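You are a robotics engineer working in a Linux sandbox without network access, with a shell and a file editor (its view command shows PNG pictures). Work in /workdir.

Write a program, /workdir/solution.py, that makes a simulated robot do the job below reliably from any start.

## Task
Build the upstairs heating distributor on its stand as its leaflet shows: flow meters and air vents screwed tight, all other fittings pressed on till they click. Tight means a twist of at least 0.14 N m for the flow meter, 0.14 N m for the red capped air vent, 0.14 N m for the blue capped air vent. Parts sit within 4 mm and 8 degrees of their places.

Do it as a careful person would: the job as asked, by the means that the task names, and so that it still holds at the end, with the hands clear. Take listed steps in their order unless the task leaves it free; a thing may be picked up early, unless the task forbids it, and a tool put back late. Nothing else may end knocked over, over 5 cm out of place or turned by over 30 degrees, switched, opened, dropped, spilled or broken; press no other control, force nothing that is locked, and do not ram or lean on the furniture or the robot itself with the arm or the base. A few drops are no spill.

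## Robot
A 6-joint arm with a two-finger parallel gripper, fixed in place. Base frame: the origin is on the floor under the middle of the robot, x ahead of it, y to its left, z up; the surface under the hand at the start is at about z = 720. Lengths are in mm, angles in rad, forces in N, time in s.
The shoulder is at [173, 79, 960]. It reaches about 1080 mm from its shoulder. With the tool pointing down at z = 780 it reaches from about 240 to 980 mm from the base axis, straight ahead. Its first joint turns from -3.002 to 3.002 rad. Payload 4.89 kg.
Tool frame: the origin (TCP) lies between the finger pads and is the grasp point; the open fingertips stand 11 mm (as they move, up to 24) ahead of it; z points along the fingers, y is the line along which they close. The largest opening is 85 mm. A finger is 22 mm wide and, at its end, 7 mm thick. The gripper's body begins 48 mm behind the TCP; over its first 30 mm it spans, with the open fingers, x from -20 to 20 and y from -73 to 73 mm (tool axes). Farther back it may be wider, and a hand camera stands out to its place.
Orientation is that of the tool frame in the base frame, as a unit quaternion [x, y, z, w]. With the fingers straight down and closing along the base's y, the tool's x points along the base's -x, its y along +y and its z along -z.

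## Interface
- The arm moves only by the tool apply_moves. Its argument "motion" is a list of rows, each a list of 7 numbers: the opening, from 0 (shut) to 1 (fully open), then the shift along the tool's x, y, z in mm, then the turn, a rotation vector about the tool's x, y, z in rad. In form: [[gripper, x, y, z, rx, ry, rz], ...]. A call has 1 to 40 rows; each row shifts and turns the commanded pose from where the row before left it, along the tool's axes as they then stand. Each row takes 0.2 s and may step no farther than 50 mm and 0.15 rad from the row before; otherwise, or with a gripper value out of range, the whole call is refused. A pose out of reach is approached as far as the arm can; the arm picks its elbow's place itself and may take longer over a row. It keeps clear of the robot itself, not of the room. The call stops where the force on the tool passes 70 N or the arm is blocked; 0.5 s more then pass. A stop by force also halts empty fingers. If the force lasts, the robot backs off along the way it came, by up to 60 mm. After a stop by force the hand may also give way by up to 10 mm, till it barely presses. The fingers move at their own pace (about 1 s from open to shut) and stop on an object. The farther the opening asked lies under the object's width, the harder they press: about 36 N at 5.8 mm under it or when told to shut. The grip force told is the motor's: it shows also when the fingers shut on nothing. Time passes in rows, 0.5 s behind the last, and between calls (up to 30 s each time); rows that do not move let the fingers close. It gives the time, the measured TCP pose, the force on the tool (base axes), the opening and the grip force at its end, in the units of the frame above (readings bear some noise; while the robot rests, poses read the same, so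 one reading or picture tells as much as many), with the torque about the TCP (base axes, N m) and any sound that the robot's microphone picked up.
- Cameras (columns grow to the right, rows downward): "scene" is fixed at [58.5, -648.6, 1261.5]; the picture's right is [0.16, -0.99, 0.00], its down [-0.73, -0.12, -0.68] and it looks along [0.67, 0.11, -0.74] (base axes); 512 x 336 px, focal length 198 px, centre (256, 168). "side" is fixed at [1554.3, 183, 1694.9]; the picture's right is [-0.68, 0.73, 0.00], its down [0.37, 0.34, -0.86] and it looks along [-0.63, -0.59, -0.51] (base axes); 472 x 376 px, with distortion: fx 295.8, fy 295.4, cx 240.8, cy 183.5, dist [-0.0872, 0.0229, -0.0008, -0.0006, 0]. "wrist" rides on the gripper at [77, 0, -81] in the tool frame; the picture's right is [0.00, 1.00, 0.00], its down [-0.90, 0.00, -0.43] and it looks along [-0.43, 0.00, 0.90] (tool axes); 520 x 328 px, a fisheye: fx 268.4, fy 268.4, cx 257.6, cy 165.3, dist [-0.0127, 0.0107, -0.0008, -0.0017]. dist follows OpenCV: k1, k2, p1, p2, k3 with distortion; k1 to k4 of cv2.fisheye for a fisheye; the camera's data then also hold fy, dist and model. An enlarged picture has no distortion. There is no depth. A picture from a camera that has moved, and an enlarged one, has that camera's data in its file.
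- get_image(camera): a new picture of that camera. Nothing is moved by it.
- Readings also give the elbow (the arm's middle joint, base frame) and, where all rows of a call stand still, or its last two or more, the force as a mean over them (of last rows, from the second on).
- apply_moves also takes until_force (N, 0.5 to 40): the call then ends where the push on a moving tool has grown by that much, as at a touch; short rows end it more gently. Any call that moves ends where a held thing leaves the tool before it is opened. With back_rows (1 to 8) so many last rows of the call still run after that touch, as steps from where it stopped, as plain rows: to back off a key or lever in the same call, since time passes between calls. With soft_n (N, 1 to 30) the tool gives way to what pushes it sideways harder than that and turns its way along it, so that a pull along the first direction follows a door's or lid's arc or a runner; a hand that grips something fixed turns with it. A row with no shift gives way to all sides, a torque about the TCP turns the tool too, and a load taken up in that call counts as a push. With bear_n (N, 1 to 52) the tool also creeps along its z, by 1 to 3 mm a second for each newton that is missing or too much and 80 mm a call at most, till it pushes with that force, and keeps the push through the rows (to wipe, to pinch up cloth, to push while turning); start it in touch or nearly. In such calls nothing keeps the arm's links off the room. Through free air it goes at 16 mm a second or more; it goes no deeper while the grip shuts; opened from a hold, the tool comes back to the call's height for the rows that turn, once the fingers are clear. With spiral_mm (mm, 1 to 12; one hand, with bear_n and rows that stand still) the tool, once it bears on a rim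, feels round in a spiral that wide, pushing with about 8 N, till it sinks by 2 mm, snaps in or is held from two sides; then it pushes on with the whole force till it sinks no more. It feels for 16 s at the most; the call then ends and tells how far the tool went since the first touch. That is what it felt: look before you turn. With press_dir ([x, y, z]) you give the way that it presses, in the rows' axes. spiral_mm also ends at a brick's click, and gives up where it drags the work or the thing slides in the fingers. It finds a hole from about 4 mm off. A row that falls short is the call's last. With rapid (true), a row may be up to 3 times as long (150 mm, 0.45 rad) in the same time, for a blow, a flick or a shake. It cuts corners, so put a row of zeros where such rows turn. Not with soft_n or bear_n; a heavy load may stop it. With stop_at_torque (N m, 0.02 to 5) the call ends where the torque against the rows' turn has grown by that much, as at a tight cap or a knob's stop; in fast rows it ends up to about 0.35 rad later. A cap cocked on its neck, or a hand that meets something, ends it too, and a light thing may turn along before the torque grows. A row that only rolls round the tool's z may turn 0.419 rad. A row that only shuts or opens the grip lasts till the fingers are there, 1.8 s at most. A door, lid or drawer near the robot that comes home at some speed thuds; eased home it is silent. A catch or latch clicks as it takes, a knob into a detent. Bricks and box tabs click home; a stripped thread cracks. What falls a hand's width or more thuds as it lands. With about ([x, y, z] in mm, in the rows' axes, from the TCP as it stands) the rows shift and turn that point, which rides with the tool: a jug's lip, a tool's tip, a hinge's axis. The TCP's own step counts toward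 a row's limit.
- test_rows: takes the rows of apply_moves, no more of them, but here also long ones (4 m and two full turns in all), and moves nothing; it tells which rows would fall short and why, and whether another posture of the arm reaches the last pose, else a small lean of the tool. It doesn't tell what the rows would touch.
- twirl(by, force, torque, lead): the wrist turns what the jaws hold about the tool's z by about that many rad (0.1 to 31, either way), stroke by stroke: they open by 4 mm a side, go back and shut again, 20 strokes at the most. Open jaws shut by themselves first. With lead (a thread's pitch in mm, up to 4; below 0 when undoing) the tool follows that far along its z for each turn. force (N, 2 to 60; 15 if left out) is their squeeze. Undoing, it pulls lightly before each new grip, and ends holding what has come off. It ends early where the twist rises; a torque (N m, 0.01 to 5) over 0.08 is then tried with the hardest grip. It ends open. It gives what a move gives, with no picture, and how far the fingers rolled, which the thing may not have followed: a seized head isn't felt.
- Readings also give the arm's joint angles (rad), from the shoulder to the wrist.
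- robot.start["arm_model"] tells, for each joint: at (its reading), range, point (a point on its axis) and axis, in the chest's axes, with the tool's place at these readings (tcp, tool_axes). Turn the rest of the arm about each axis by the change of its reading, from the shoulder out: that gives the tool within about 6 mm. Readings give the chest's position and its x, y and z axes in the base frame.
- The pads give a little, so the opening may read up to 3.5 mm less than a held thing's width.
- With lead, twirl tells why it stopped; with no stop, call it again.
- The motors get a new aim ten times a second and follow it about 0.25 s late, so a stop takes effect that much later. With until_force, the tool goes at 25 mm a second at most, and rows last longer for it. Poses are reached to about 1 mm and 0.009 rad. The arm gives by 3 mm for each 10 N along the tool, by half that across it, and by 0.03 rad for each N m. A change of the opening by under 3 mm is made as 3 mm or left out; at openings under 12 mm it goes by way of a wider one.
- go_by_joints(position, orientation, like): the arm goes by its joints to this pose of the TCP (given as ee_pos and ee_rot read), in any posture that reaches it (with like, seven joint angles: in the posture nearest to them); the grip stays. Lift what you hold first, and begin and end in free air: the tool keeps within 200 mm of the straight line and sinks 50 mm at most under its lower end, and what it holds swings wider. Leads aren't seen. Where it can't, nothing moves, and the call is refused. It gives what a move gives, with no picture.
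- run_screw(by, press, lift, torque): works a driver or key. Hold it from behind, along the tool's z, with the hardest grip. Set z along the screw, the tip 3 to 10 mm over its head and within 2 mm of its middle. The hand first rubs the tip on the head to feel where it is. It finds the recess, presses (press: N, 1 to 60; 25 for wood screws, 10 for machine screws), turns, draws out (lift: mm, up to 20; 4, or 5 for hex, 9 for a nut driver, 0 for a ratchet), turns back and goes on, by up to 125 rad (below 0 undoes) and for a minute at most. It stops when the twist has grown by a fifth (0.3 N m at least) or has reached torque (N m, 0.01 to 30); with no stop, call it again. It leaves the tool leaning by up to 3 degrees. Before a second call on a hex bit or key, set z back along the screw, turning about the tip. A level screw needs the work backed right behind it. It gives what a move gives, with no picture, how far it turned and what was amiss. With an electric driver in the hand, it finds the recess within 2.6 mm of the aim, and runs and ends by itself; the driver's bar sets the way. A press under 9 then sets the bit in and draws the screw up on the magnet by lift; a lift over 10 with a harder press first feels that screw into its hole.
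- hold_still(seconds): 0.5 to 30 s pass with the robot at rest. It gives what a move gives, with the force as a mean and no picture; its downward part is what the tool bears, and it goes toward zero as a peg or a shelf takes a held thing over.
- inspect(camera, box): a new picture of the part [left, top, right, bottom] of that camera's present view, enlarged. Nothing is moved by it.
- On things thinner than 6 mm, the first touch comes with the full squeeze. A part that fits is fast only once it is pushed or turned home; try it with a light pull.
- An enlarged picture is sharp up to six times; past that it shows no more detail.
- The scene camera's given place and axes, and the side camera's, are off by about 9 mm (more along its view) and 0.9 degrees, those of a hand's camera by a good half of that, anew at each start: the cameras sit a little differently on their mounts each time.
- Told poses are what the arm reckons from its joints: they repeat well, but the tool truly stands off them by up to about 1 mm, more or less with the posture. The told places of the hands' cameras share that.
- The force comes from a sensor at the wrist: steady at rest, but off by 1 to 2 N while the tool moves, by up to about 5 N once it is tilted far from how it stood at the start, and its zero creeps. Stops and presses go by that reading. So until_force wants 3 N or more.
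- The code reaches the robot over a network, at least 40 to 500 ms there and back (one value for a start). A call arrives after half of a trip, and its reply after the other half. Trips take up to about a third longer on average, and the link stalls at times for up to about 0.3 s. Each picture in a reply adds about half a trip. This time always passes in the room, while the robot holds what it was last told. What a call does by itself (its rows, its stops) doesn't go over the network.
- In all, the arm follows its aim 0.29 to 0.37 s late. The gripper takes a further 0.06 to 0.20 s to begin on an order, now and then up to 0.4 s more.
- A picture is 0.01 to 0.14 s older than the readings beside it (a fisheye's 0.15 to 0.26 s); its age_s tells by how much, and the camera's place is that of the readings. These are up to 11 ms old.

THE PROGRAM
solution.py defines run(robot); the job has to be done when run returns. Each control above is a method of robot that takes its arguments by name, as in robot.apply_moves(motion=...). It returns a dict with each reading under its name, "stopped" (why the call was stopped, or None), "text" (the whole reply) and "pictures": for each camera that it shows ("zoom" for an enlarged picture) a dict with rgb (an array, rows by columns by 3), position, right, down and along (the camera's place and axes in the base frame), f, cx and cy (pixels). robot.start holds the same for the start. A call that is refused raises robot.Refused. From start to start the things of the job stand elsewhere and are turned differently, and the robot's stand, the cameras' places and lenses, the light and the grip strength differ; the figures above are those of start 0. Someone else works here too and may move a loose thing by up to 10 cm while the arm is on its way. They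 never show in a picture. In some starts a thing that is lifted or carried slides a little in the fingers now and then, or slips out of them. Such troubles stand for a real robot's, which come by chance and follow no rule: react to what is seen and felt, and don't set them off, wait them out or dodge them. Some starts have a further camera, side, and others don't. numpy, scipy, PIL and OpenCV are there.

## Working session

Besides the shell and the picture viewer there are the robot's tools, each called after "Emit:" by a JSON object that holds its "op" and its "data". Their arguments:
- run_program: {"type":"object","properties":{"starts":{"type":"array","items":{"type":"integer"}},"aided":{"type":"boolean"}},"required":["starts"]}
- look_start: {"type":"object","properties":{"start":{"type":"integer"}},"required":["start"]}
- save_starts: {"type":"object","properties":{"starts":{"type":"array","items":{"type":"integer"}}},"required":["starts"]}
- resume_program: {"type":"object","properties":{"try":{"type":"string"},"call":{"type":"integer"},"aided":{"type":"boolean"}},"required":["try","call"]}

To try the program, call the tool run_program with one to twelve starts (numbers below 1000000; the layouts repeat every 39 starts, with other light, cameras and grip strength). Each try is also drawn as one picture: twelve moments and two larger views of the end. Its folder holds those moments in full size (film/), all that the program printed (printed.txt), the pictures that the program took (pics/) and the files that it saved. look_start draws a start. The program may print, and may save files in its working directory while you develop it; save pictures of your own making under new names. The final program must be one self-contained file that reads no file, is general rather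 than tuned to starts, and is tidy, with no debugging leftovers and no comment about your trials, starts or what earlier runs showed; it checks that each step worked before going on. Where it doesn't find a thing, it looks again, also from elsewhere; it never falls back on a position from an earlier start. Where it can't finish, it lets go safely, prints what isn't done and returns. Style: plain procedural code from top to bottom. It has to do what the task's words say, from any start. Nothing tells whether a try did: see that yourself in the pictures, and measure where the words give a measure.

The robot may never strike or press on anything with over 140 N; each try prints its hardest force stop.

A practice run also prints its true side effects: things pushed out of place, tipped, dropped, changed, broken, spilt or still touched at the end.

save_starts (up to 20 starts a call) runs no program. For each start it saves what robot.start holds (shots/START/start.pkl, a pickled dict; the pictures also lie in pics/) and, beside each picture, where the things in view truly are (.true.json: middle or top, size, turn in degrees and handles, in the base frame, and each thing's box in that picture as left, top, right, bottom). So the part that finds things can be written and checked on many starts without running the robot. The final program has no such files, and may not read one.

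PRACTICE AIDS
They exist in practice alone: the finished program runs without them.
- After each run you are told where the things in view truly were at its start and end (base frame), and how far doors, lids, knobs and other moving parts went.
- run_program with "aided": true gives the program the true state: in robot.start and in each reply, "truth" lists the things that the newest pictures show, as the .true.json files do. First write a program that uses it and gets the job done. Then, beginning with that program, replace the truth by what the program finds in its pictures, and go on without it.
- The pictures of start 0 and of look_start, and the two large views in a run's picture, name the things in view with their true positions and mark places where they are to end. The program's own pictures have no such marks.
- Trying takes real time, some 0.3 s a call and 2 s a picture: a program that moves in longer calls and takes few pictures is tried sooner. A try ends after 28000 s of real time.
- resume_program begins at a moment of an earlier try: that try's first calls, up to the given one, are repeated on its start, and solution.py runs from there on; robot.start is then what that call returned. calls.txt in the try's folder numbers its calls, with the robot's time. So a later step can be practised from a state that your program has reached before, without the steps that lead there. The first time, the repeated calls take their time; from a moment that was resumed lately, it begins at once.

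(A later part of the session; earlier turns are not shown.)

```bash
cd /workdir && ls && ls src dev && wc -l src/*.py dev/*.py && cat src/a_model.py
```

```text
dev
pics
runs
shots
solution.py
src
start0
states
view
dev:
ba.py
build.py
ed.py
harness.py
lay.py
mont.py
off.py
pv.py
rect.py
survey_main.py
t1.py
t2.py
t3.py
t4.py
t5.py
t6.py
t7.py
t8.py
t9.py
tile.py
tv.py
x0.py

src:
a_model.py
b_space.py
c_vision.py
d_motion.py
e_plan.py
f_find.py
g_work.py
   206 src/a_model.py
   181 src/b_space.py
   424 src/c_vision.py
   137 src/d_motion.py
   140 src/e_plan.py
   124 src/f_find.py
   203 src/g_work.py
    46 dev/ba.py
     9 dev/build.py
     7 dev/ed.py
    73 dev/harness.py
    16 dev/lay.py
    17 dev/mont.py
    26 dev/off.py
    26 dev/pv.py
    28 dev/rect.py
    42 dev/survey_main.py
    14 dev/t1.py
    40 dev/t2.py
    35 dev/t3.py
    24 dev/t4.py
    22 dev/t5.py
    50 dev/t6.py
    39 dev/t7.py
    11 dev/t8.py
    12 dev/t9.py
    12 dev/tile.py
    22 dev/tv.py
    85 dev/x0.py
  2071 total
"""Builds the upstairs heating distributor on its stand, in the order of its leaflet.

The wrist camera surveys the table, finds the stand, the bars and the fittings and maps what stands in the way.
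A fitting that lies on its side is first stood up on a free spot. It is then taken from above and pressed on
till it clicks, or screwed on till it is tight. Lengths are in mm; poses are 4 x 4 matrices in the base frame.
"""
import time
from itertools import combinations, product
from types import SimpleNamespace

import cv2
import numpy as np
from scipy.optimize import least_squares
from scipy.spatial.transform import Rotation

S = SimpleNamespace()       # the robot, its last readings and all that is known about the table
TOP = 720.                  # height of the table
UP = np.array([0., 0., 1.])
DEG = np.pi / 180
inv = np.linalg.inv
norm = np.linalg.norm


# ---------------------------------------------------------------------------------------------- poses and shapes

def frame(x=0., y=0., z=0., yaw=0., pitch=0., roll=0.):
    """A pose, or an array of poses if the arguments are arrays."""
    x, y, z, yaw, pitch, roll = np.broadcast_arrays(x, y, z, yaw, pitch, roll)
    turns = Rotation.from_euler('ZYX', np.stack([yaw, pitch, roll], -1).reshape(-1, 3))
    pose = np.zeros(x.shape + (4, 4))
    pose[..., :3, :3] = turns.as_matrix().reshape(x.shape + (3, 3))
    pose[..., :, 3] = np.stack([x, y, z, np.ones(x.shape)], -1)
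    return pose


def placed(pose, points):
    """Points given in a pose's own axes, brought into the axes that the pose is given in."""
    return np.asarray(points, float) @ np.swapaxes(pose[..., :3, :3], -1, -2) + pose[..., None, :3, 3]


def unit(vector):
    return vector / norm(vector, axis=-1, keepdims=True)


def ramp(value, low, high):
    return np.clip((value - low) / (high - low), 0, 1)


def turn_between(a, b):
    return Rotation.from_matrix(a[:3, :3].T @ b[:3, :3]).as_rotvec()


# A shape is a list of convex solids, each one given as its corners and its paint.
GREEN, RED, BLUE, BRASS, WHITE, GREY, BLACK, ANY = range(8)


def block(xs, ys, zs, paint):
    return np.array(list(product(xs, ys, zs)), float), paint


def drum(radius, zs, paint, x=0.):
    rim = np.arange(24) * 15 * DEG
    return np.array([(x + radius * np.cos(a), radius * np.sin(a), z) for z in zs for a in rim]), paint


def stand_shape():
    shape = [block((-180, 180), (-80, 80), (0, 12), BRASS),
             block((-35, 35), (4.75, 19.25), (12, 12.3), RED), block((-35, 35), (-78.25, -63.75), (12, 12.3), BLUE),
             block((-177, -133), (-66, -52), (12, 12.3), WHITE)]
    for side in (-1, 1):
        shape += [block((103 * side, 129 * side), (-75, 75), (12, 15), ANY),
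                  block((105 * side, 125 * side), (-67.5, -22.5), (15, 57), ANY),
                  block((105 * side, 125 * side), (22.5, 67.5), (15, 89), ANY)]
    return shape


def bar_shape(paint, stud):
    """A bar. Its first eight solids are the rings and studs of its ports."""
    shape = [drum(13, (32, 34), paint, x) for x in PORTS] + [drum(stud, (34, 46), BRASS, x) for x in PORTS]
    shape += [block((-125, 125), (-16, 16), (0, 32), ANY), block((139, 174), (-16, 16), (0, 32), BRASS),
              block((-242, -139), (-16, 16), (0, 32), BRASS)]
    shape += [block((126 * side, 139 * side), (-18, 18), (-3, 36), BRASS) for side in (-1, 1)]
    return shape + [drum(6, (32, 46), BRASS, x) for x in (VENT_X, DIAL_X, HANDLE_X)]


def vent_shape(paint):
    return [drum(13, (0, 13.5), BRASS), drum(15, (13.5, 31), BRASS), drum(15, (31, 39), paint),
            drum(14.5, (39, 43), BRASS), drum(7.5, (43, 50), paint)]


def dial_shape(paint):
    return [drum(12, (0, 14), ANY), drum(18.75, (14, 27.5), paint), drum(17, (27.5, 28), WHITE)]


def handle_shape(paint):
    wing = ((11, 3), (27, 8.4), (27, 22.2), (22, 24), (11, 16))
    wings = [(np.array([(x, y * side, z) for x in (-4.5, 4.5) for y, z in wing]), paint) for side in (-1, 1)]
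    return wings + [block((-9.5, 9.5), (-11, 11), (0, 16), paint)]


# The stand's x runs from the valve ends to the vents, its y from the return bar to the flow bar. A bar's origin
# is under the middle of its tube. A fitting's origin is the middle of its foot, and its z is up once it is on;
# a dial's x runs along its needle.
PORTS, VENT_X, DIAL_X, HANDLE_X = (-75, -25, 25, 75), 157, -156, -210
STAND = stand_shape()
SHAPES = {
    'flow bar': bar_shape(RED, 6.2),
    'return bar': bar_shape(BLUE, 7.5),
    'clip': [block((-10, 10), (-27.5, 27.5), (17, 23), BLACK), block((-10, 10), (-27.5, -23), (0, 17), BLACK),
             block((-10, 10), (23, 27.5), (0, 17), BLACK)],
    'red vent': vent_shape(RED),
    'blue vent': vent_shape(BLUE),
    'meter': [drum(12.5, (0, 13.5), BRASS), drum(13, (13.5, 30), RED), drum(7, (30, 58), ANY)],
    'actuator': [drum(19.5, (0, 13.5), GREY), drum(20, (13.5, 47), WHITE), drum(18, (47, 49), WHITE),
                 drum(6.5, (49, 51.5), BLUE)],
    'red handle': handle_shape(RED),
    'blue handle': handle_shape(BLUE),
    'red dial': dial_shape(RED),
    'blue dial': dial_shape(BLUE),
}
CORNERS = {kind: np.vstack([corners for corners, _ in shape]) for kind, shape in SHAPES.items()}
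MIDDLE = {kind: (corners.min(0) + corners.max(0)) / 2 for kind, corners in CORNERS.items()}

# The leaflet's steps. Each seat is: what goes there, on which bar (or on the stand), and its pose there.
STEPS = [
    [('flow bar', None, frame(0, 45, 62)), ('return bar', None, frame(0, -45, 29.5))],
    [('clip', bar, frame(x, 0, 16.5)) for bar in ('return bar', 'flow bar') for x in (-114, 114)],
    [('blue vent', 'return bar', frame(VENT_X, 0, 34)), ('red vent', 'flow bar', frame(VENT_X, 0, 34))]
    + [('meter', 'flow bar', frame(x, 0, 34)) for x in PORTS],
    [('actuator', 'return bar', frame(x, 0, 34)) for x in PORTS],
    [('blue handle', 'return bar', frame(HANDLE_X, 0, 34, np.pi / 2)),
     ('red handle', 'flow bar', frame(HANDLE_X, 0, 34, np.pi / 2)),
     ('blue dial', 'return bar', frame(DIAL_X, 0, 34, 131 * DEG)),
     ('red dial', 'flow bar', frame(DIAL_X, 0, 34, 131 * DEG))],
]
SEATS = [seat for step in STEPS for seat in step]


def family(kind):
    return kind.split()[-1]


def resting(kind, x, y, yaw, pitch, level=TOP):
    """The pose of a part that rests on a level with its middle over x, y, pitched about its own y."""
    pose = frame(yaw=yaw, pitch=pitch)
    pose[..., :3, 3] -= placed(pose, [MIDDLE[kind]])[..., 0, :]
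    pose[..., 0, 3] += x
    pose[..., 1, 3] += y
    pose[..., 2, 3] += level - placed(pose, CORNERS[kind])[..., 2].min(-1)
    return pose


def middle(part):
    return placed(part.pose, [MIDDLE[part.kind]])[0]


def level_under(points):
    """The height of the table, or of the stand's board, under each point."""
    return TOP + 12 * (abs(placed(inv(S.stand), points)[..., :2]) < (180, 80)).all(-1)


def loose_parts():
    return [part for part in S.parts if not part.fitted and part.pose is not None]


def seat_pose(seat):
    """Where a seat is, by the measured pose of its bar once that lies on the stand."""
    _, carrier, pose = seat
    for bar, (_, _, on_stand) in zip(S.parts, STEPS[0]):
        if bar.kind == carrier:
            return (bar.pose if bar.fitted else S.stand @ on_stand) @ pose
    return S.stand @ pose


def solids_of(shape, pose):
    return [(placed(pose, corners), paint) for corners, paint in shape]


def known_solids(but=None):
    """The stand and all parts whose places are known, in the base frame."""
    solids = solids_of(STAND, S.stand)
    for part in S.parts:
        if part is not but and part is not S.held and part.pose is not None:
            solids += solids_of(SHAPES[part.kind], part.pose)
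    return solids


def planned_solids(seats):
    return [solid for seat in seats for solid in solids_of(SHAPES[seat[0]], seat_pose(seat))]


def finger_reach(width):
    """How far the fingertips stand ahead of the TCP at an opening."""
    return np.sqrt(57.5 ** 2 - (width / 2 - 5.5) ** 2) - 33


def hand_shape(width):
    """What the wrist camera sees of the hand, in the tool's axes."""
    tip, pad = finger_reach(width), width / 2
    shape = [block((-21, 21), (-38, 38), (-62, -48), ANY), drum(39, (-100, -60), ANY)]
    for side in (-1, 1):
        shape += [block((-11.5, 11.5), (side * pad, side * (pad + 9)), (tip - 38, tip), ANY),
                  block((-14, 14), (side * pad, side * (pad + 33)), (tip - 60, tip - 36), ANY),
                  (np.array([(x, side * y, z) for x in (-21, 21) for y, z in
                             ((pad, tip - 38), (pad + 15, tip - 40), (35, -64), (8, -64))]), ANY)]
    return shape
```

```bash
cd /workdir && cat src/b_space.py
```

```text
# ------------------------------------------------------------------------------------------- arm and free space

SHOULDER = np.array([60., 0., 960.])
UPPER_ARM, FOREARM, WRIST_ASIDE, WRIST_AHEAD, HAND = 425, 392, 134, 100, 242
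DOWN = frame(pitch=np.pi)
LENS = frame(77, 0, -81.5, np.pi / 2, 0, -25.476 * DEG)     # the wrist camera in the tool's axes
CELL = 2.5
LEVELS = np.r_[0:160:4, 160:420:10]
LEVEL_AT = np.searchsorted(LEVELS, np.arange(420), 'right') - 1


def posture_of(tool):
    """The arm's heading, the reach and rise of the forearm's end, and the wrist's pitch, tilt and roll."""
    x, y, z = np.moveaxis(tool[..., :3, 3] - HAND * tool[..., :3, 2] - SHOULDER, -1, 0)
    reach = np.sqrt(np.maximum(x ** 2 + y ** 2 - WRIST_ASIDE ** 2, 1))
    heading = np.arctan2(y, x) - np.arctan2(WRIST_ASIDE, reach)
    turn = inv(frame(yaw=heading)) @ tool
    pitch, tilt = np.arctan2(-turn[..., 0, 2], -turn[..., 2, 2]), np.arcsin(turn[..., 1, 2].clip(-1, 1))
    roll = np.arctan2(turn[..., 1, 0], turn[..., 1, 1])
    return np.stack([heading, reach - WRIST_AHEAD * np.cos(pitch), z + WRIST_AHEAD * np.sin(pitch), pitch, tilt, roll], -1)


def tool_at(posture):
    heading, reach, rise, pitch, tilt, roll = np.moveaxis(posture, -1, 0)
    return (frame(*SHOULDER, heading) @ frame(reach, WRIST_ASIDE, rise, 0, pitch) @ frame(WRIST_AHEAD, roll=tilt)
            @ DOWN @ frame(z=HAND, yaw=roll))


def span_of(posture):
    return np.hypot(posture[..., 1], posture[..., 2])


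def within_reach(posture):
    """Whether the arm can take a posture without meeting its own column, which is wider low down."""
    clear = posture[..., 1] > np.interp(posture[..., 2], (-120, 0, 150, 250), (400, 250, 250, 150))
    return (clear & (span_of(posture) < 813) & (abs(posture[..., 3:5]) < 68 * DEG).all(-1)
            & (abs(posture[..., 0]) < 2.9) & (abs(posture[..., 5]) < 2.95))


def arm_balls(posture):
    """Balls that cover the links from the upper arm to the wrist: their middles and radii."""
    heading, reach, rise = np.moveaxis(posture[..., :3], -1, 0)
    span = span_of(posture).clip(100, UPPER_ARM + FOREARM)
    slope = np.arctan2(rise, reach) + np.arccos((span ** 2 + UPPER_ARM ** 2 - FOREARM ** 2) / (2 * span * UPPER_ARM))
    elbow = UPPER_ARM * np.stack([np.cos(slope), 0 * slope, np.sin(slope)], -1)[..., None, :]
    wrist = np.stack([reach, 0 * reach, rise], -1)[..., None, :]
    aside, share = np.array([0, 1., 0]), np.linspace(0, 1, 11)[:, None]
    middles = [elbow * share[3:] + 138 * aside, elbow + (wrist - elbow) * share + 7 * aside,
               wrist + 170 * share[2::2] * aside, elbow + 70 * aside]
    return placed(frame(*SHOULDER, heading), np.concatenate(middles, -2)), np.repeat([62, 50, 48, 64], [8, 11, 5, 1])


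def hand_balls(width):
    """Balls that cover the hand at an opening, in the tool's axes. The first eight are the fingertips' corners."""
    tip, pad = finger_reach(width), width / 2
    finger = [(10.5, pad + y, tip - .5, 0) for y in (.5, 6.5)]
    finger += [(x, pad + 4, tip - z, 4) for x in (2.5, 7) for z in (4, 12, 20, 28)]
    finger += [(5, pad + 7, tip - 37, 9), (5, pad + 22, tip - 49, 10), (12, pad + 4, tip - 48, 9), (11, 12, -58, 10),
               (11, 30, -58, 10), (4, 48 + width / 12, -58, 16), (4, 46 + width / 12, -78, 16)]
    body = [(27 * np.cos(a), 27 * np.sin(a), -72, 13) for a in np.arange(8) * np.pi / 4]
    body += [(0, 0, -z, 42) for z in (102, 135, 170)] + [(0, 0, -205, 48), (0, 0, -HAND, 52), (0, 0, -280, 48)]
    body += [(85, 0, -88, 26), (55, 0, -97, 20), (-42, 0, -67, 15), (-42, 0, -93, 15)]
    return np.array([(x * i, y * j, z, r) for x, y, z, r in finger for i in (-1, 1) for j in (-1, 1)] + body)


def load_points(kind):
    """Points round a part, in its own axes."""
    low, high = CORNERS[kind].min(0), CORNERS[kind].max(0)
    return np.array(list(product(*[np.linspace(a, b, int((b - a) / 18) + 2) for a, b in zip(low, high)])))


def lay_grid():
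    """Lays the maps' grid over the table, round the stand."""
    S.map_pose = S.stand @ frame(-650, -450)
    x, y = np.meshgrid(np.arange(0, 1400, CELL), np.arange(0, 950, CELL))
    S.grid = placed(S.map_pose, np.dstack([x, y, 0 * x]))
    S.clutter, S.heights = np.zeros(x.shape, np.float32), None


def on_map(points):
    return (points[..., :2] - S.map_pose[:2, 3]) @ S.map_pose[:2, :2] / CELL


def cells_of(points):
    """Row and column of the maps under each point."""
    cells = np.rint(on_map(points)).astype(int)
    return cells[..., 1].clip(0, S.grid.shape[0] - 1), cells[..., 0].clip(0, S.grid.shape[1] - 1)


def fill(image, points, value):
    hull = cv2.convexHull(np.round(np.clip(points, -9000, 9000) * 16).astype(np.int32))
    cv2.fillConvexPoly(image, hull, value, cv2.LINE_8, 4)


def height_map(solids):
    heights = np.zeros_like(S.clutter)
    for corners, _ in sorted(solids, key=lambda solid: solid[0][:, 2].max()):
        fill(heights, on_map(corners), corners[:, 2].max() - TOP)
    return heights


def gap_to(mask):
    """Each cell's distance from a mask."""
    return CELL * cv2.distanceTransform((~mask).astype(np.uint8), cv2.DIST_L2, 5).clip(0, 400)


def map_room(but=None, planned=()):
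    """Works out, level by level, how far each point over the table is from all that stands on it, but one part."""
    heights = np.maximum(S.clutter, height_map([*known_solids(but), *planned]))
    if np.array_equal(heights, S.heights):
        return
    S.heights, S.room = heights, np.zeros((len(LEVELS),) + heights.shape, np.uint8)
    aside, top = np.full(heights.shape, 999, np.float32), np.zeros_like(heights)
    for index, level in enumerate(LEVELS):
        beside = gap_to(heights > level)
        below = np.sqrt(aside ** 2 + (level - top).clip(0) ** 2)
        aside, top = np.where(beside <= below, beside, aside), np.where(beside <= below, level + np.float32(2), top)
        S.room[index] = np.minimum(2 * np.minimum(beside, below), 255)


def room_at(points):
    height = points[..., 2] - TOP
    room = S.room[(LEVEL_AT[height.clip(0, 419).astype(int)],) + cells_of(points)] / 2
    return np.maximum(room, height - S.heights.max())


def clearance(tools, width, load=None):
    """How far the arm, the hand and a load stay from all else at each pose; -99 where the arm can't be."""
    posture, hand = posture_of(tools), hand_balls(width)
    links, radii = arm_balls(posture)
    middles = placed(tools, hand[:, :3])
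    over_table = middles[..., 2] - TOP - hand[:, 3]
    own_column = norm(middles[..., :2] - SHOULDER[:2], axis=-1) - hand[:, 3] - 230
    gaps = [room_at(links) - radii, room_at(middles) - hand[:, 3], over_table[..., 40:] - 3, own_column]
    if load is not None:
        gaps.append(room_at(placed(tools, load)))
    return np.where(within_reach(posture) & (over_table.min(-1) > 2.5), np.concatenate(gaps, -1).min(-1), -99)


def shunned(tools):
    """For each pose, how many setbacks there were at about that place with the tool turned about like that."""
    return sum((norm((tools - pose)[:, :2, 3], axis=1) < 30) & (norm((tools - pose)[:, :3, :3], axis=(1, 2)) < .45)
               for pose in S.setbacks)


def in_steps(postures, shift, turn):
    """Tool poses along a chain of postures, in steps no longer than the given shift and turn."""
    poses = []
    for a, b in zip(postures, postures[1:]):
        probe = tool_at(np.linspace(a, b, 13))
        shifts = norm(np.diff(probe[:, :3, 3], axis=0), axis=1)
        turns = Rotation.from_matrix((inv(probe[:-1]) @ probe[1:])[:, :3, :3]).magnitude()
        count = int(12 * max(shifts.max() / shift, turns.max() / turn)) + 1
        poses.append(tool_at(np.linspace(a, b, count + 1)[1:]))
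    return np.concatenate(poses)


def route(start, goal, width, load):
    """The lowest chain of postures from one pose to another that keeps well clear of everything, or None."""
    ends = posture_of(np.array([start, goal]))
    best, chosen = -np.inf, None
    for lift in (None, 0, 30, 60, 100, 150, 210, 280, 360):
        chain = ends
        if lift is not None:
            raised = ends.copy()
            raised[:, 2] = min(ends[:, 2].max() + lift, 520)
            raised[:, 1] = np.minimum(raised[:, 1], np.sqrt(808 ** 2 - raised[:, 2] ** 2))
            chain = np.array([ends[0], *raised, ends[1]])
        poses = np.concatenate([[start], in_steps(chain, 12, .07)])
        gaps = clearance(poses, width, load)
        lowest = placed(poses, hand_balls(width)[:8, :3] if load is None else load)[..., 2].min(-1) - TOP
        gaps = np.minimum(gaps, lowest - 12)
        away = [norm(poses[:, :3, 3] - poses[end, :3, 3], axis=1) for end in (0, -1)]
        wanted = np.minimum(18, np.minimum(gaps[0] + away[0] / 5, gaps[-1] + away[1] / 5) - 3)
        if (gaps - wanted).min() > best and (gaps > np.minimum(wanted, 3)).all():
            best, chosen = (gaps - wanted).min(), chain
        if best >= 0:
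            break
    return chosen
```

```bash
cd /workdir && cat src/c_vision.py
```

```text
# -------------------------------------------------------------------------------------------------------- vision

EDGE = 5


def new_view(picture):
    """A picture with its camera, its paints and the hand's pose and opening at the time."""
    told = np.eye(4)
    told[:3, :3] = Rotation.from_matrix(np.c_[picture['right'], picture['down'], picture['along']]).as_matrix()
    told[:3, 3] = picture['position']
    lens = np.array([[picture['f'], 0, picture['cx'] - .5], [0, picture['f'], picture['cy'] - .5], [0, 0, 1]])
    rgb = np.ascontiguousarray(picture['rgb'], np.uint8)
    paints = paints_of(rgb, picture['f'] / max(told[2, 3] - TOP, 100))
    return SimpleNamespace(rgb=rgb, told=told, lens=lens, paints=paints, tool=S.tool, width=S.width)


def paints_of(rgb, scale):
    """How much each pixel looks like each paint, from 0 to 100, judged against the green of the table near it."""
    smooth = cv2.GaussianBlur(rgb.astype(np.float32), (0, 0), .8)
    r, g, b = np.log(smooth + 6).transpose(2, 0, 1)
    green, warm = 2 * g - r - b, r - b
    glare = ramp(smooth[..., 0], 225, 240) * ramp(r - g, -.01, .01)
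    greenish = (green > .14) & (green < .55) & (g > 3.7) & (glare < .5)
    if S.tint is None:
        S.tint = [np.median(value[greenish & (g > r - .02)]) for value in (green, warm, g)]
    table = greenish & (abs(warm - S.tint[1]) < .12)
    if table.mean() > .08:
        S.tint = [np.median(value[table]) for value in (green, warm, g)]
    window = (int(80 * scale),) * 2
    level = (cv2.blur(g * table, window) + .02 * S.tint[2]) / (cv2.blur(table.astype(np.float32), window) + .02)
    red = ramp(-green, .05, .22) * ramp(r - g, .06, .14)
    green, warm, light = green / S.tint[0], warm - S.tint[1], g - level
    plain = (1 - ramp(abs(warm), .13, .26)) * (1 - red)
    neutral = plain * (1 - ramp(green, .4, .75))
    dark = (1 - ramp(light, -1.05, -.7)) * (1 - ramp(abs(warm), .25, .45))
    bright = np.maximum(ramp(light, .25, .4), glare)
    paints = np.zeros(g.shape + (8,), np.float32)
    paints[..., GREEN] = (plain - neutral) * (1 - dark) * (1 - bright)
    paints[..., RED] = red
    paints[..., BLUE] = ramp(-warm, .16, .36)
    paints[..., BRASS] = np.maximum(ramp(warm, .13, .26), glare * ramp(warm, -.04, .04)) * (1 - red)
    paints[..., WHITE] = np.maximum(neutral * (.6 * ramp(light, -.7, -.3) + .4 * ramp(light, 0, .2)), plain * bright)
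    paints[..., GREY] = neutral * ramp(light, -1.2, -.8) * (1 - .6 * ramp(light, 0, .2))
    paints[..., BLACK] = np.maximum(neutral * (1 - ramp(light, -.35, -.1)), dark)
    paints[..., ANY] = .5 - .5 * paints[..., GREEN]
    return (100 * paints).astype(np.int8)


def camera(view):
    return view.told @ S.mount_fix


def pixels(view, points):
    seen = placed(inv(camera(view)), points) @ view.lens.T
    return seen[..., :2] / np.maximum(seen[..., 2:], 1)


def rays(view, uv):
    return unit(np.c_[uv, np.ones(len(uv))] @ inv(view.lens).T @ camera(view)[:3, :3].T)


def outline(view, solids, grow=0):
    """Which pixels of a view the solids cover."""
    mask = np.zeros(view.rgb.shape[:2], np.uint8)
    for corners, _ in solids:
        fill(mask, pixels(view, corners), 1)
    return cv2.dilate(mask, np.ones((2 * grow + 1, 2 * grow + 1), np.uint8)) > 0


def hand_outline(view):
    return outline(view, solids_of(hand_shape(view.width), view.tool), int(view.lens[0, 0] / 90))


def sample(view, image, points):
    """An image's values at the pixels where a view sees the points (rows by columns by 3); 0 outside."""
    uv = pixels(view, points).astype(np.float32)
    return cv2.remap(image.astype(np.float32), uv[..., 0], uv[..., 1], cv2.INTER_LINEAR)


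def edges_of(rgb, scale):
    """How much of an edge lies between each pixel and its neighbour below, and its neighbour to the right."""
    blur = max(.6, scale / 3)
    smooth = cv2.GaussianBlur(np.log(rgb + np.float32(25)), (0, 0), blur)
    down, right = (norm(np.diff(smooth, axis=axis, append=smooth.take([-1], axis)), axis=2) for axis in (0, 1))
    slope = np.hypot(down, right) + 1e-6
    strength = slope / (slope + .2 / (blur + .6)) - .2
    return strength * down / slope, strength * right / slope


def evidence(view, shape, pose, others, margin):
    """The part of a view around a shape: its edges, and each pixel's gain if a paint covers what is expected there."""
    corners = placed(pose, np.vstack([corners for corners, _ in shape]))
    eye = camera(view)[:3, 3]
    scale = view.lens[0, 0] / norm(corners.mean(0) - eye)
    uv = pixels(view, corners)
    size = np.array(view.rgb.shape[1::-1])
    low = np.clip(uv.min(0) - margin * scale, 0, size - 2).astype(int)
    high = np.clip(uv.max(0) + margin * scale, low + 2, size).astype(int)
    window = np.s_[low[1]:high[1], low[0]:high[0]]
    ground = np.full(view.rgb.shape[:2], GREEN, np.uint8)
    for corners, paint in others:
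        if corners[:, 2].max() < TOP + 13:
            fill(ground, pixels(view, corners), paint)
    ground = ground[window][..., None]
    paints = view.paints[window].astype(np.int16)
    expected = np.take_along_axis(paints, ground, 2)
    gain = np.zeros(paints.shape[:2] + (9,), np.int16)
    gain[..., :ANY] = paints[..., :ANY] - expected - (100 - expected - paints[..., :ANY]).clip(0) // 4
    gain[..., ANY] = ((50 - 1.5 * expected) * (ground == GREEN))[..., 0]
    shown = ~(hand_outline(view) | outline(view, [solid for solid in others if solid[0][:, 2].max() > TOP + 13], 1))[window]
    own = sorted({paint for _, paint in shape} - {ANY, GREY})
    return SimpleNamespace(gain=(gain * shown[..., None]).ravel(), cells=np.arange(0, gain.size, 9).reshape(shown.shape),
                           edges=[edge * shown for edge in edges_of(view.rgb[window], scale)], shown=shown,
                           alike=(paints * (np.arange(8) != ground))[..., own].max(-1),
                           eye=eye, lens=view.lens @ inv(camera(view))[:3], low=low, scale=scale)


def drawing(patch, shape, pose):
    """The paints that a shape would show in a patch of a view; 8 where it doesn't reach."""
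    image = np.full(patch.cells.shape, 8, np.uint8)
    lens, eye = patch.lens @ pose, (patch.eye - pose[:3, 3]) @ pose[:3, 2]
    for corners, paint in sorted(shape, key=lambda solid: -abs(solid[0][0, 2] + solid[0][-1, 2] - 2 * eye)):
        seen = corners @ lens[:, :3].T + lens[:, 3]
        fill(image, seen[:, :2] / seen[:, 2:] - patch.low, paint)
    return image


def score(patches, shape, pose):
    """How well a shape's paints and edges match the patches, in square millimetres."""
    total = 0
    for patch in patches:
        image = drawing(patch, shape, pose)
        down, right = patch.edges
        edges = down[:-1][image[1:] != image[:-1]].sum() + right[:, :-1][image[:, 1:] != image[:, :-1]].sum()
        total += patch.gain.take(patch.cells + image).sum() / 100 / patch.scale ** 2 + EDGE * edges / patch.scale
    return total


def quality(patches, shape, pose):
    """How well a shape explains the views: inside its outline and round it, where its paints must end; up to 1 each."""
    inside, around, area = [np.zeros(1)], [np.zeros(1)], 0
    for patch in patches:
        image = drawing(patch, shape, pose)
        gap = cv2.distanceTransform((image == 8).astype(np.uint8), cv2.DIST_L2, 3) / patch.scale
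        inside.append(patch.gain.take(patch.cells + image)[(image < ANY) & patch.shown])
        around.append(100 - patch.alike[(gap > 2) & (gap < 6) & patch.shown])
        area += (image < ANY).sum()
    inside, around = np.concatenate(inside), np.concatenate(around)
    return inside.sum() / max(len(inside), area / 2) / 100, around.mean() / 100


def fit(patches, shape, pose, step, finest, free=(0, 1, 5), axes=np.eye(3)):
    """Shifts (0, 1, 2) and turns (3, 4, 5) a shape along and about the axes till it matches the patches best."""
    corners = np.vstack([corners for corners, _ in shape])
    centre, lever = (corners.min(0) + corners.max(0)) / 2, np.ptp(corners, axis=0).max() / 3
    best = score(patches, shape, pose)
    for _ in range(60):
        moved = False
        for way, sign in product(free, (1, -1)):
            trial = pose.copy()
            if way < 3:
                trial[:3, 3] += sign * step * axes[:, way]
            else:
                trial[:3, :3] = Rotation.from_rotvec(sign * step / lever * axes[:, way - 3]).as_matrix() @ pose[:3, :3]
                trial[:3, 3] += (pose - trial)[:3, :3] @ centre
            value = score(patches, shape, trial)
            if value > best:
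                best, pose, moved = value, trial, True
        if not moved:
            step /= 2
            if step < finest:
                break
    return pose, best


def crossing(a, b, uv_a, uv_b):
    """Where the rays through matching pixels of two views come closest, and by how much they miss each other."""
    eye_a, eye_b, ray_a, ray_b = camera(a)[:3, 3], camera(b)[:3, 3], rays(a, uv_a), rays(b, uv_b)
    across = np.cross(ray_a, ray_b)
    square = (across ** 2).sum(1) + 1e-9
    along = (np.cross(eye_b - eye_a, ray_b) * across).sum(1) / square
    return eye_a + ray_a * along[:, None], across @ (eye_b - eye_a) / np.sqrt(square)


def calibrate(views):
    """Finds how the camera truly sits on the wrist: rays to the same feature must meet, on the table if it lies there."""
    sift = cv2.SIFT_create(900, contrastThreshold=.012, enable_precise_upscale=True)
    features = [sift.detectAndCompute(cv2.cvtColor(view.rgb, cv2.COLOR_RGB2GRAY), (~hand_outline(view)).astype(np.uint8))
                for view in views]
    pairs = []
    for (a, (spots_a, looks_a)), (b, (spots_b, looks_b)) in combinations(zip(views, features), 2):
        if min(len(spots_a), len(spots_b)) < 20 or not 60 < norm((a.told - b.told)[:3, 3]) < 420:
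            continue
        matches = [m for m, n in cv2.BFMatcher().knnMatch(looks_a, looks_b, k=2) if m.distance < .7 * n.distance]
        if len(matches) >= 12:
            uv_a = np.array([spots_a[m.queryIdx].pt for m in matches])
            uv_b = np.array([spots_b[m.trainIdx].pt for m in matches])
            points, miss = crossing(a, b, uv_a, uv_b)
            good = (abs(miss) < 25) & (points[:, 2] > TOP - 70) & (points[:, 2] < TOP + 280)
            pairs.append((a, b, uv_a[good], uv_b[good]))

    def misses(fix, levelling):
        S.mount_fix = frame(*fix)
        points, miss = map(np.concatenate, zip(*[crossing(*pair) for pair in pairs]))
        height = points[:, 2] - TOP
        return np.r_[miss, levelling * np.where(height < 6, height, height - 12.2).clip(-5, 5)]

    fix = np.zeros(6)
    for width, levelling in ((3, 0), (1, 0), (.4, .15)):
        fix = least_squares(misses, fix, loss='cauchy', f_scale=width, x_scale=[1, 1, 1, .003, .003, .003],
                            args=(levelling,), ftol=1e-5).x
    return np.median(abs(np.split(misses(fix, 0), 2)[0]))


def blobs(mask):
    """Middle, direction, length and width of each patch of a map."""
    count, labels = cv2.connectedComponents(mask.astype(np.uint8))
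    found = []
    for label in range(1, count):
        points = np.argwhere(labels == label)[:, ::-1] * CELL
        if len(points) > 8:
            spread, axes = np.linalg.eigh(np.cov(points.T))
            found.append((points.mean(0), axes[:, 1], *np.sqrt(12 * spread[::-1].clip(0))))
    return found


def plane_under(view):
    """A grid of points under a view, at the height of the stand's board."""
    x, y = np.meshgrid(*camera(view)[:2, 3, None] + np.arange(-750, 750, CELL))
    return np.dstack([x, y, np.full(x.shape, TOP + 12)])


def spot_stand(view):
    """The stand's rough pose from its red and its blue label, or None."""
    plane = plane_under(view)
    labels = []
    for paint in (RED, BLUE):
        mask = cv2.morphologyEx((sample(view, view.paints[..., paint], plane) > 25).astype(np.uint8),
                                cv2.MORPH_CLOSE, np.ones((7, 7), np.uint8))
        labels.append([(centre + plane[0, 0, :2], way) for centre, way, length, width in blobs(mask)
                       if 45 < length < 100 and width < 32])
    best, stand = .35, None
    for (red, red_way), (blue, blue_way) in product(*labels):
        across = unit(red - blue)
        if abs(norm(red - blue) - 83) < 12 and abs(across @ red_way) + abs(across @ blue_way) < .4:
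            pose = frame(*(red - 12 * across), TOP, np.arctan2(-across[0], across[1]))
            patches = [evidence(view, STAND, pose, [], 30)]
            pose = fit(patches, STAND, pose, 4, 1)[0]
            if quality(patches, STAND, pose)[0] > best:
                best, stand = quality(patches, STAND, pose)[0], pose
    return stand


def fit_bar(kind, pose, views, free):
    """A bar's pose by the rings and studs of its ports, and how well they match."""
    ports = SHAPES[kind][:8]
    patches = [evidence(view, ports, pose, [], 16) for view in views]
    pose = fit(patches, ports, pose, 2, .05, free, pose[:3, :3])[0]
    return pose, quality(patches, ports, pose)[0]


def spot_bar(kind, views):
    """A loose bar's pose from its row of four rings, which lie 50 mm apart at their true height, or None."""
    shape, paint = SHAPES[kind], RED if kind == 'flow bar' else BLUE
    guesses = []
    for view, height in product(views, (46, 70, 95, 120)):
        mask = cv2.morphologyEx((sample(view, view.paints[..., paint], S.grid + height * UP) > 40).astype(np.uint8),
                                cv2.MORPH_CLOSE, np.ones((5, 5), np.uint8))
        rings = np.array([centre for centre, _, length, _ in blobs(mask) if 14 < length < 42]).reshape(-1, 2)
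        for a, b in combinations(rings, 2):
            if abs(norm(a - b) - 150) < 7 and all(norm(rings - (a + (b - a) * k / 3), axis=1).min() < 8 for k in (1, 2)):
                guesses += [S.map_pose @ frame(*(a + b) / 2, height - 34, np.arctan2(*way[::-1])) for way in (a - b, b - a)]
    views = best_views(views, np.median([pose[:3, 3] for pose in guesses], 0) + 34 * UP, 4) if guesses else []
    if not views:
        return None
    patches = [evidence(view, shape, frame(*guesses[0][:3, 3]), [], 260) for view in views]
    guesses = sorted(guesses, key=lambda guess: -score(patches, shape, guess))[:4]
    pose = max((fit(patches, shape, guess, 4, 1, (0, 1, 2, 4, 5), guess[:3, :3]) for guess in guesses), key=lambda found: found[1])[0]
    pose, match = fit_bar(kind, pose, views, range(6))
    return pose if match > .3 else None


def best_views(views, point, count):
    """The views that show a point most closely and steeply, clear of the hand and of the picture's edges."""
    ranked = []
    for view in views:
        ray = camera(view)[:3, 3] - point
        uv = pixels(view, point + 35 * np.array([[0, 0, 0], [1, 0, 0], [-1, 0, 0], [0, 1, 0], [0, -1, 0]])).astype(int)
        if (uv >= 0).all() and (uv < view.rgb.shape[1::-1]).all() and not hand_outline(view)[uv[:, 1], uv[:, 0]].any():
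            line = point + np.linspace(.2, .8, 25)[:, None] * ray
            if (line[:, 2] - TOP > S.clutter[cells_of(line)]).all():
                ranked.append((unit(ray)[2] ** 3 * np.sqrt(view.lens[0, 0] / norm(ray)), len(ranked), view))
    return [view for _, _, view in sorted(ranked, reverse=True)[:count]]


def stereo_points(a, b):
    """The surface points that two neighbouring views agree on."""
    eye_a, eye_b = camera(a), camera(b)
    baseline, right = norm((eye_b - eye_a)[:3, 3]), unit((eye_b - eye_a)[:3, 3])
    down = unit(np.cross((eye_a + eye_b)[:3, 2], right))
    axes = np.c_[right, down, np.cross(right, down)]
    lens = np.array([[330, 0, 540], [0, 330, 330], [0, 0, 1.]])
    images = [cv2.warpPerspective(view.rgb * ~hand_outline(view)[..., None],
                                  lens @ axes.T @ eye[:3, :3] @ inv(view.lens), (880, 660))
              for view, eye in ((a, eye_a), (b, eye_b))]
    matcher = cv2.StereoSGBM_create(0, 16 * int(baseline / 9.6 + 1), 5, P1=600, P2=3200, disp12MaxDiff=1, preFilterCap=31,
                                    uniquenessRatio=12, speckleWindowSize=200, speckleRange=2,
                                    mode=cv2.STEREO_SGBM_MODE_SGBM_3WAY)
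    shift = matcher.compute(*images) / 16
    v, u = np.nonzero((shift > 20) & (cv2.erode(images[0].max(2), np.ones((7, 7), np.uint8)) > 0))
    return eye_a[:3, 3] + (np.c_[u, v, np.ones(len(u))] @ inv(lens).T * (330 * baseline / shift[v, u])[:, None]) @ axes.T


def bare_table(view, points):
    """For each point (rows by columns by 3), whether the view sees the table's green through it."""
    return sample(view, cv2.erode(((view.paints[..., GREEN] > 75) & ~hand_outline(view)).astype(np.uint8),
                                  np.ones((2, 2), np.uint8)), points) > .99


def map_clutter(views):
    """Maps the height of all that stands on the table, and where the table is bare."""
    heights = [np.zeros(S.grid.shape[:2], np.float32)] * 2
    for a, b in zip(views, views[1:]):
        if 50 < norm((a.told - b.told)[:3, 3]) < 190 and norm(turn_between(a.told, b.told)) < .7:
            points = stereo_points(a, b)
            points = points[(points[:, 2] > TOP + 6) & (points[:, 2] < TOP + 330)]
            points = np.resize(points, (len(points) // 100 + 1, 100, 3))
            points = points[sum(bare_table(view, points) for view in views) == 0]
            heights.append(np.zeros_like(heights[0]))
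            np.maximum.at(heights[-1], cells_of(points), points[:, 2] - TOP)
    near = [cv2.dilate(height, np.ones((3, 3), np.uint8)) for height in heights]
    agreed = [height * (sum((abs(other - height) < 6 + height / 15) & (other > 0) for other in near) >= 2) for height in heights]
    S.clutter = cv2.morphologyEx(np.max(agreed, 0), cv2.MORPH_CLOSE, np.ones((3, 3), np.uint8))
    tall = cv2.morphologyEx(S.clutter * (S.clutter > 70), cv2.MORPH_CLOSE, np.ones((13, 13), np.uint8))
    S.bare = sum(bare_table(view, S.grid) for view in views) >= 1
    S.bare = cv2.morphologyEx(S.bare.astype(np.uint8), cv2.MORPH_CLOSE, np.ones((3, 3), np.uint8)) > 0
    patches = cv2.connectedComponents(cv2.erode(S.bare.astype(np.uint8), np.ones((5, 5), np.uint8)))[1]
    table = np.zeros(S.bare.shape, np.uint8)
    fill(table, np.argwhere((patches > 0) & (np.bincount(patches.ravel())[patches] > 1500))[:, ::-1], 1)
    S.table = table > 0
    S.bare &= S.table
    S.clutter = np.max([S.clutter, tall, np.float32(25) * (S.table & ~S.bare)], 0)
    S.clutter[(gap_to(height_map(solids_of(STAND, S.stand)) > 0) < 10) & (S.clutter < 110)] = 0
    S.clutter[norm((S.grid - SHOULDER)[..., :2], axis=-1) < 215] = 0


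def seeds(views, paint):
    """Points over the table where the views show a lump of a paint, with bare table near it and nothing known on it."""
    total, weight, green = np.zeros((3,) + S.grid.shape[:2], np.float32)
    plane = np.dstack([S.grid[..., :2], level_under(S.grid) + 20])
    solids = known_solids()[1:]
    for view in views:
        shown = ~hand_outline(view) & ~outline(view, solids)
        trust = sample(view, shown, plane) * unit(camera(view)[:3, 3] - plane)[..., 2] ** 16
        total += trust * sample(view, view.paints[..., paint], plane)
        green += trust * sample(view, np.maximum(view.paints[..., GREEN], view.paints[..., BRASS]), plane)
        weight += trust
    lumps = cv2.GaussianBlur(total / (weight + 1e-4), (0, 0), 6 / CELL)
    peaks = (lumps > 20) & (lumps == cv2.dilate(lumps, np.ones((11, 11), np.uint8))) & (S.clutter < 70)
    peaks &= (cv2.blur(green, (33, 33)) > 25 * cv2.blur(weight, (33, 33))) & (gap_to(S.table) < 15)
    peaks &= norm(plane - S.stand[:3, 3], axis=-1) < 680
    return plane[peaks]


def anchor_of(kind):
    """The middle of the paint by which a kind is spotted, in its own axes."""
    paint = next(paint for paint, kinds in SEED_PAINTS.items() if kind in kinds)
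    return np.mean([corners.mean(0) for corners, own in SHAPES[kind] if own == paint], 0)


def match_part(kind, seed, views, others, likely=None):
    """The resting pose of a kind that fits the views best near a seed. A likely pitch wins a close contest."""
    shape, pitches = SHAPES[kind], PITCHES[family(kind)]
    likely = pitches[0] if likely is None else likely
    level = level_under([seed])[0]
    patches = [evidence(view, shape, resting(kind, *seed[:2], 0, 0, level), others, 40) for view in views]
    fits = []
    for pitch in pitches:
        spins = 1 if pitch % np.pi == 0 and family(kind) not in ('clip', 'handle') else 16
        guesses = resting(kind, 0, 0, np.arange(spins) * np.pi / 8, pitch, level)
        guesses[:, :2, 3] += seed[:2] - placed(guesses, [anchor_of(kind)])[:, 0, :2]
        usual = abs(pitch - likely) < .1
        for guess in sorted(guesses, key=lambda guess: -score(patches, shape, guess))[:4 if usual else 2]:
            pose, value = fit(patches, shape, guess, 3, .7)
            fits.append((value * (1 if usual else .9), len(fits), pose))
    pose, value = fit(patches, shape, max(fits)[2], .7, .12)
    return SimpleNamespace(kind=kind, pose=pose, score=value / len(views), quality=quality(patches, shape, pose))


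PITCHES = {'clip': (0, np.pi / 2, np.pi), 'vent': (np.pi / 2, 0), 'meter': (np.pi / 2, 0, 102 * DEG), 'actuator': (np.pi / 2, 0),
           'handle': (np.pi / 2, 0, np.pi), 'dial': (0, np.pi / 2, np.pi, 64 * DEG)}
SEED_PAINTS = {RED: ('meter', 'red vent', 'red handle'), BLUE: ('blue vent', 'blue handle'), BLACK: ('clip',),
               WHITE: ('actuator', 'red dial', 'blue dial')}


def along_needle(pose, views):
    """An upright dial's pose, turned so that its x runs along its red needle."""
    turns, radii = np.meshgrid(np.arange(360) * DEG, np.arange(4, 12))
    face = placed(pose, np.dstack([radii * np.cos(turns), radii * np.sin(turns), np.full(radii.shape, 28)]))
    red = sum(sample(view, (view.rgb[..., 0] + 9.) / (view.rgb[..., 1] + 9.), face) for view in views).sum(0)
    return pose @ frame(yaw=np.convolve(np.tile(red, 3), np.hanning(15), 'same')[360:720].argmax() * DEG)


def spot_fittings(views):
    """Gives poses to the fittings that are missing, as far as the views show them."""
    missing = [part for part in S.parts if part.pose is None]
    others, found = known_solids(), []
    for paint, kinds in SEED_PAINTS.items():
        kinds = [kind for kind in kinds if any(part.kind == kind for part in missing)]
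        for seed in seeds(views, paint) if kinds else []:
            near = best_views(views, seed, 3)
            found += [match_part(kind, seed, near, others) for kind in kinds if near]
    distinct = []
    for match in sorted(found, key=lambda match: -match.score):
        if min(match.quality) > .3 and all(norm(middle(match) - middle(other)) > 22 for other in distinct):
            distinct.append(match)
    for match in sorted(distinct, key=lambda match: ramp(norm((match.pose - S.stand)[:3, 3]), 450, 650) - sum(match.quality)):
        for part in missing:
            if part.kind == match.kind and part.pose is None:
                part.pose = match.pose
                break
    return distinct
```

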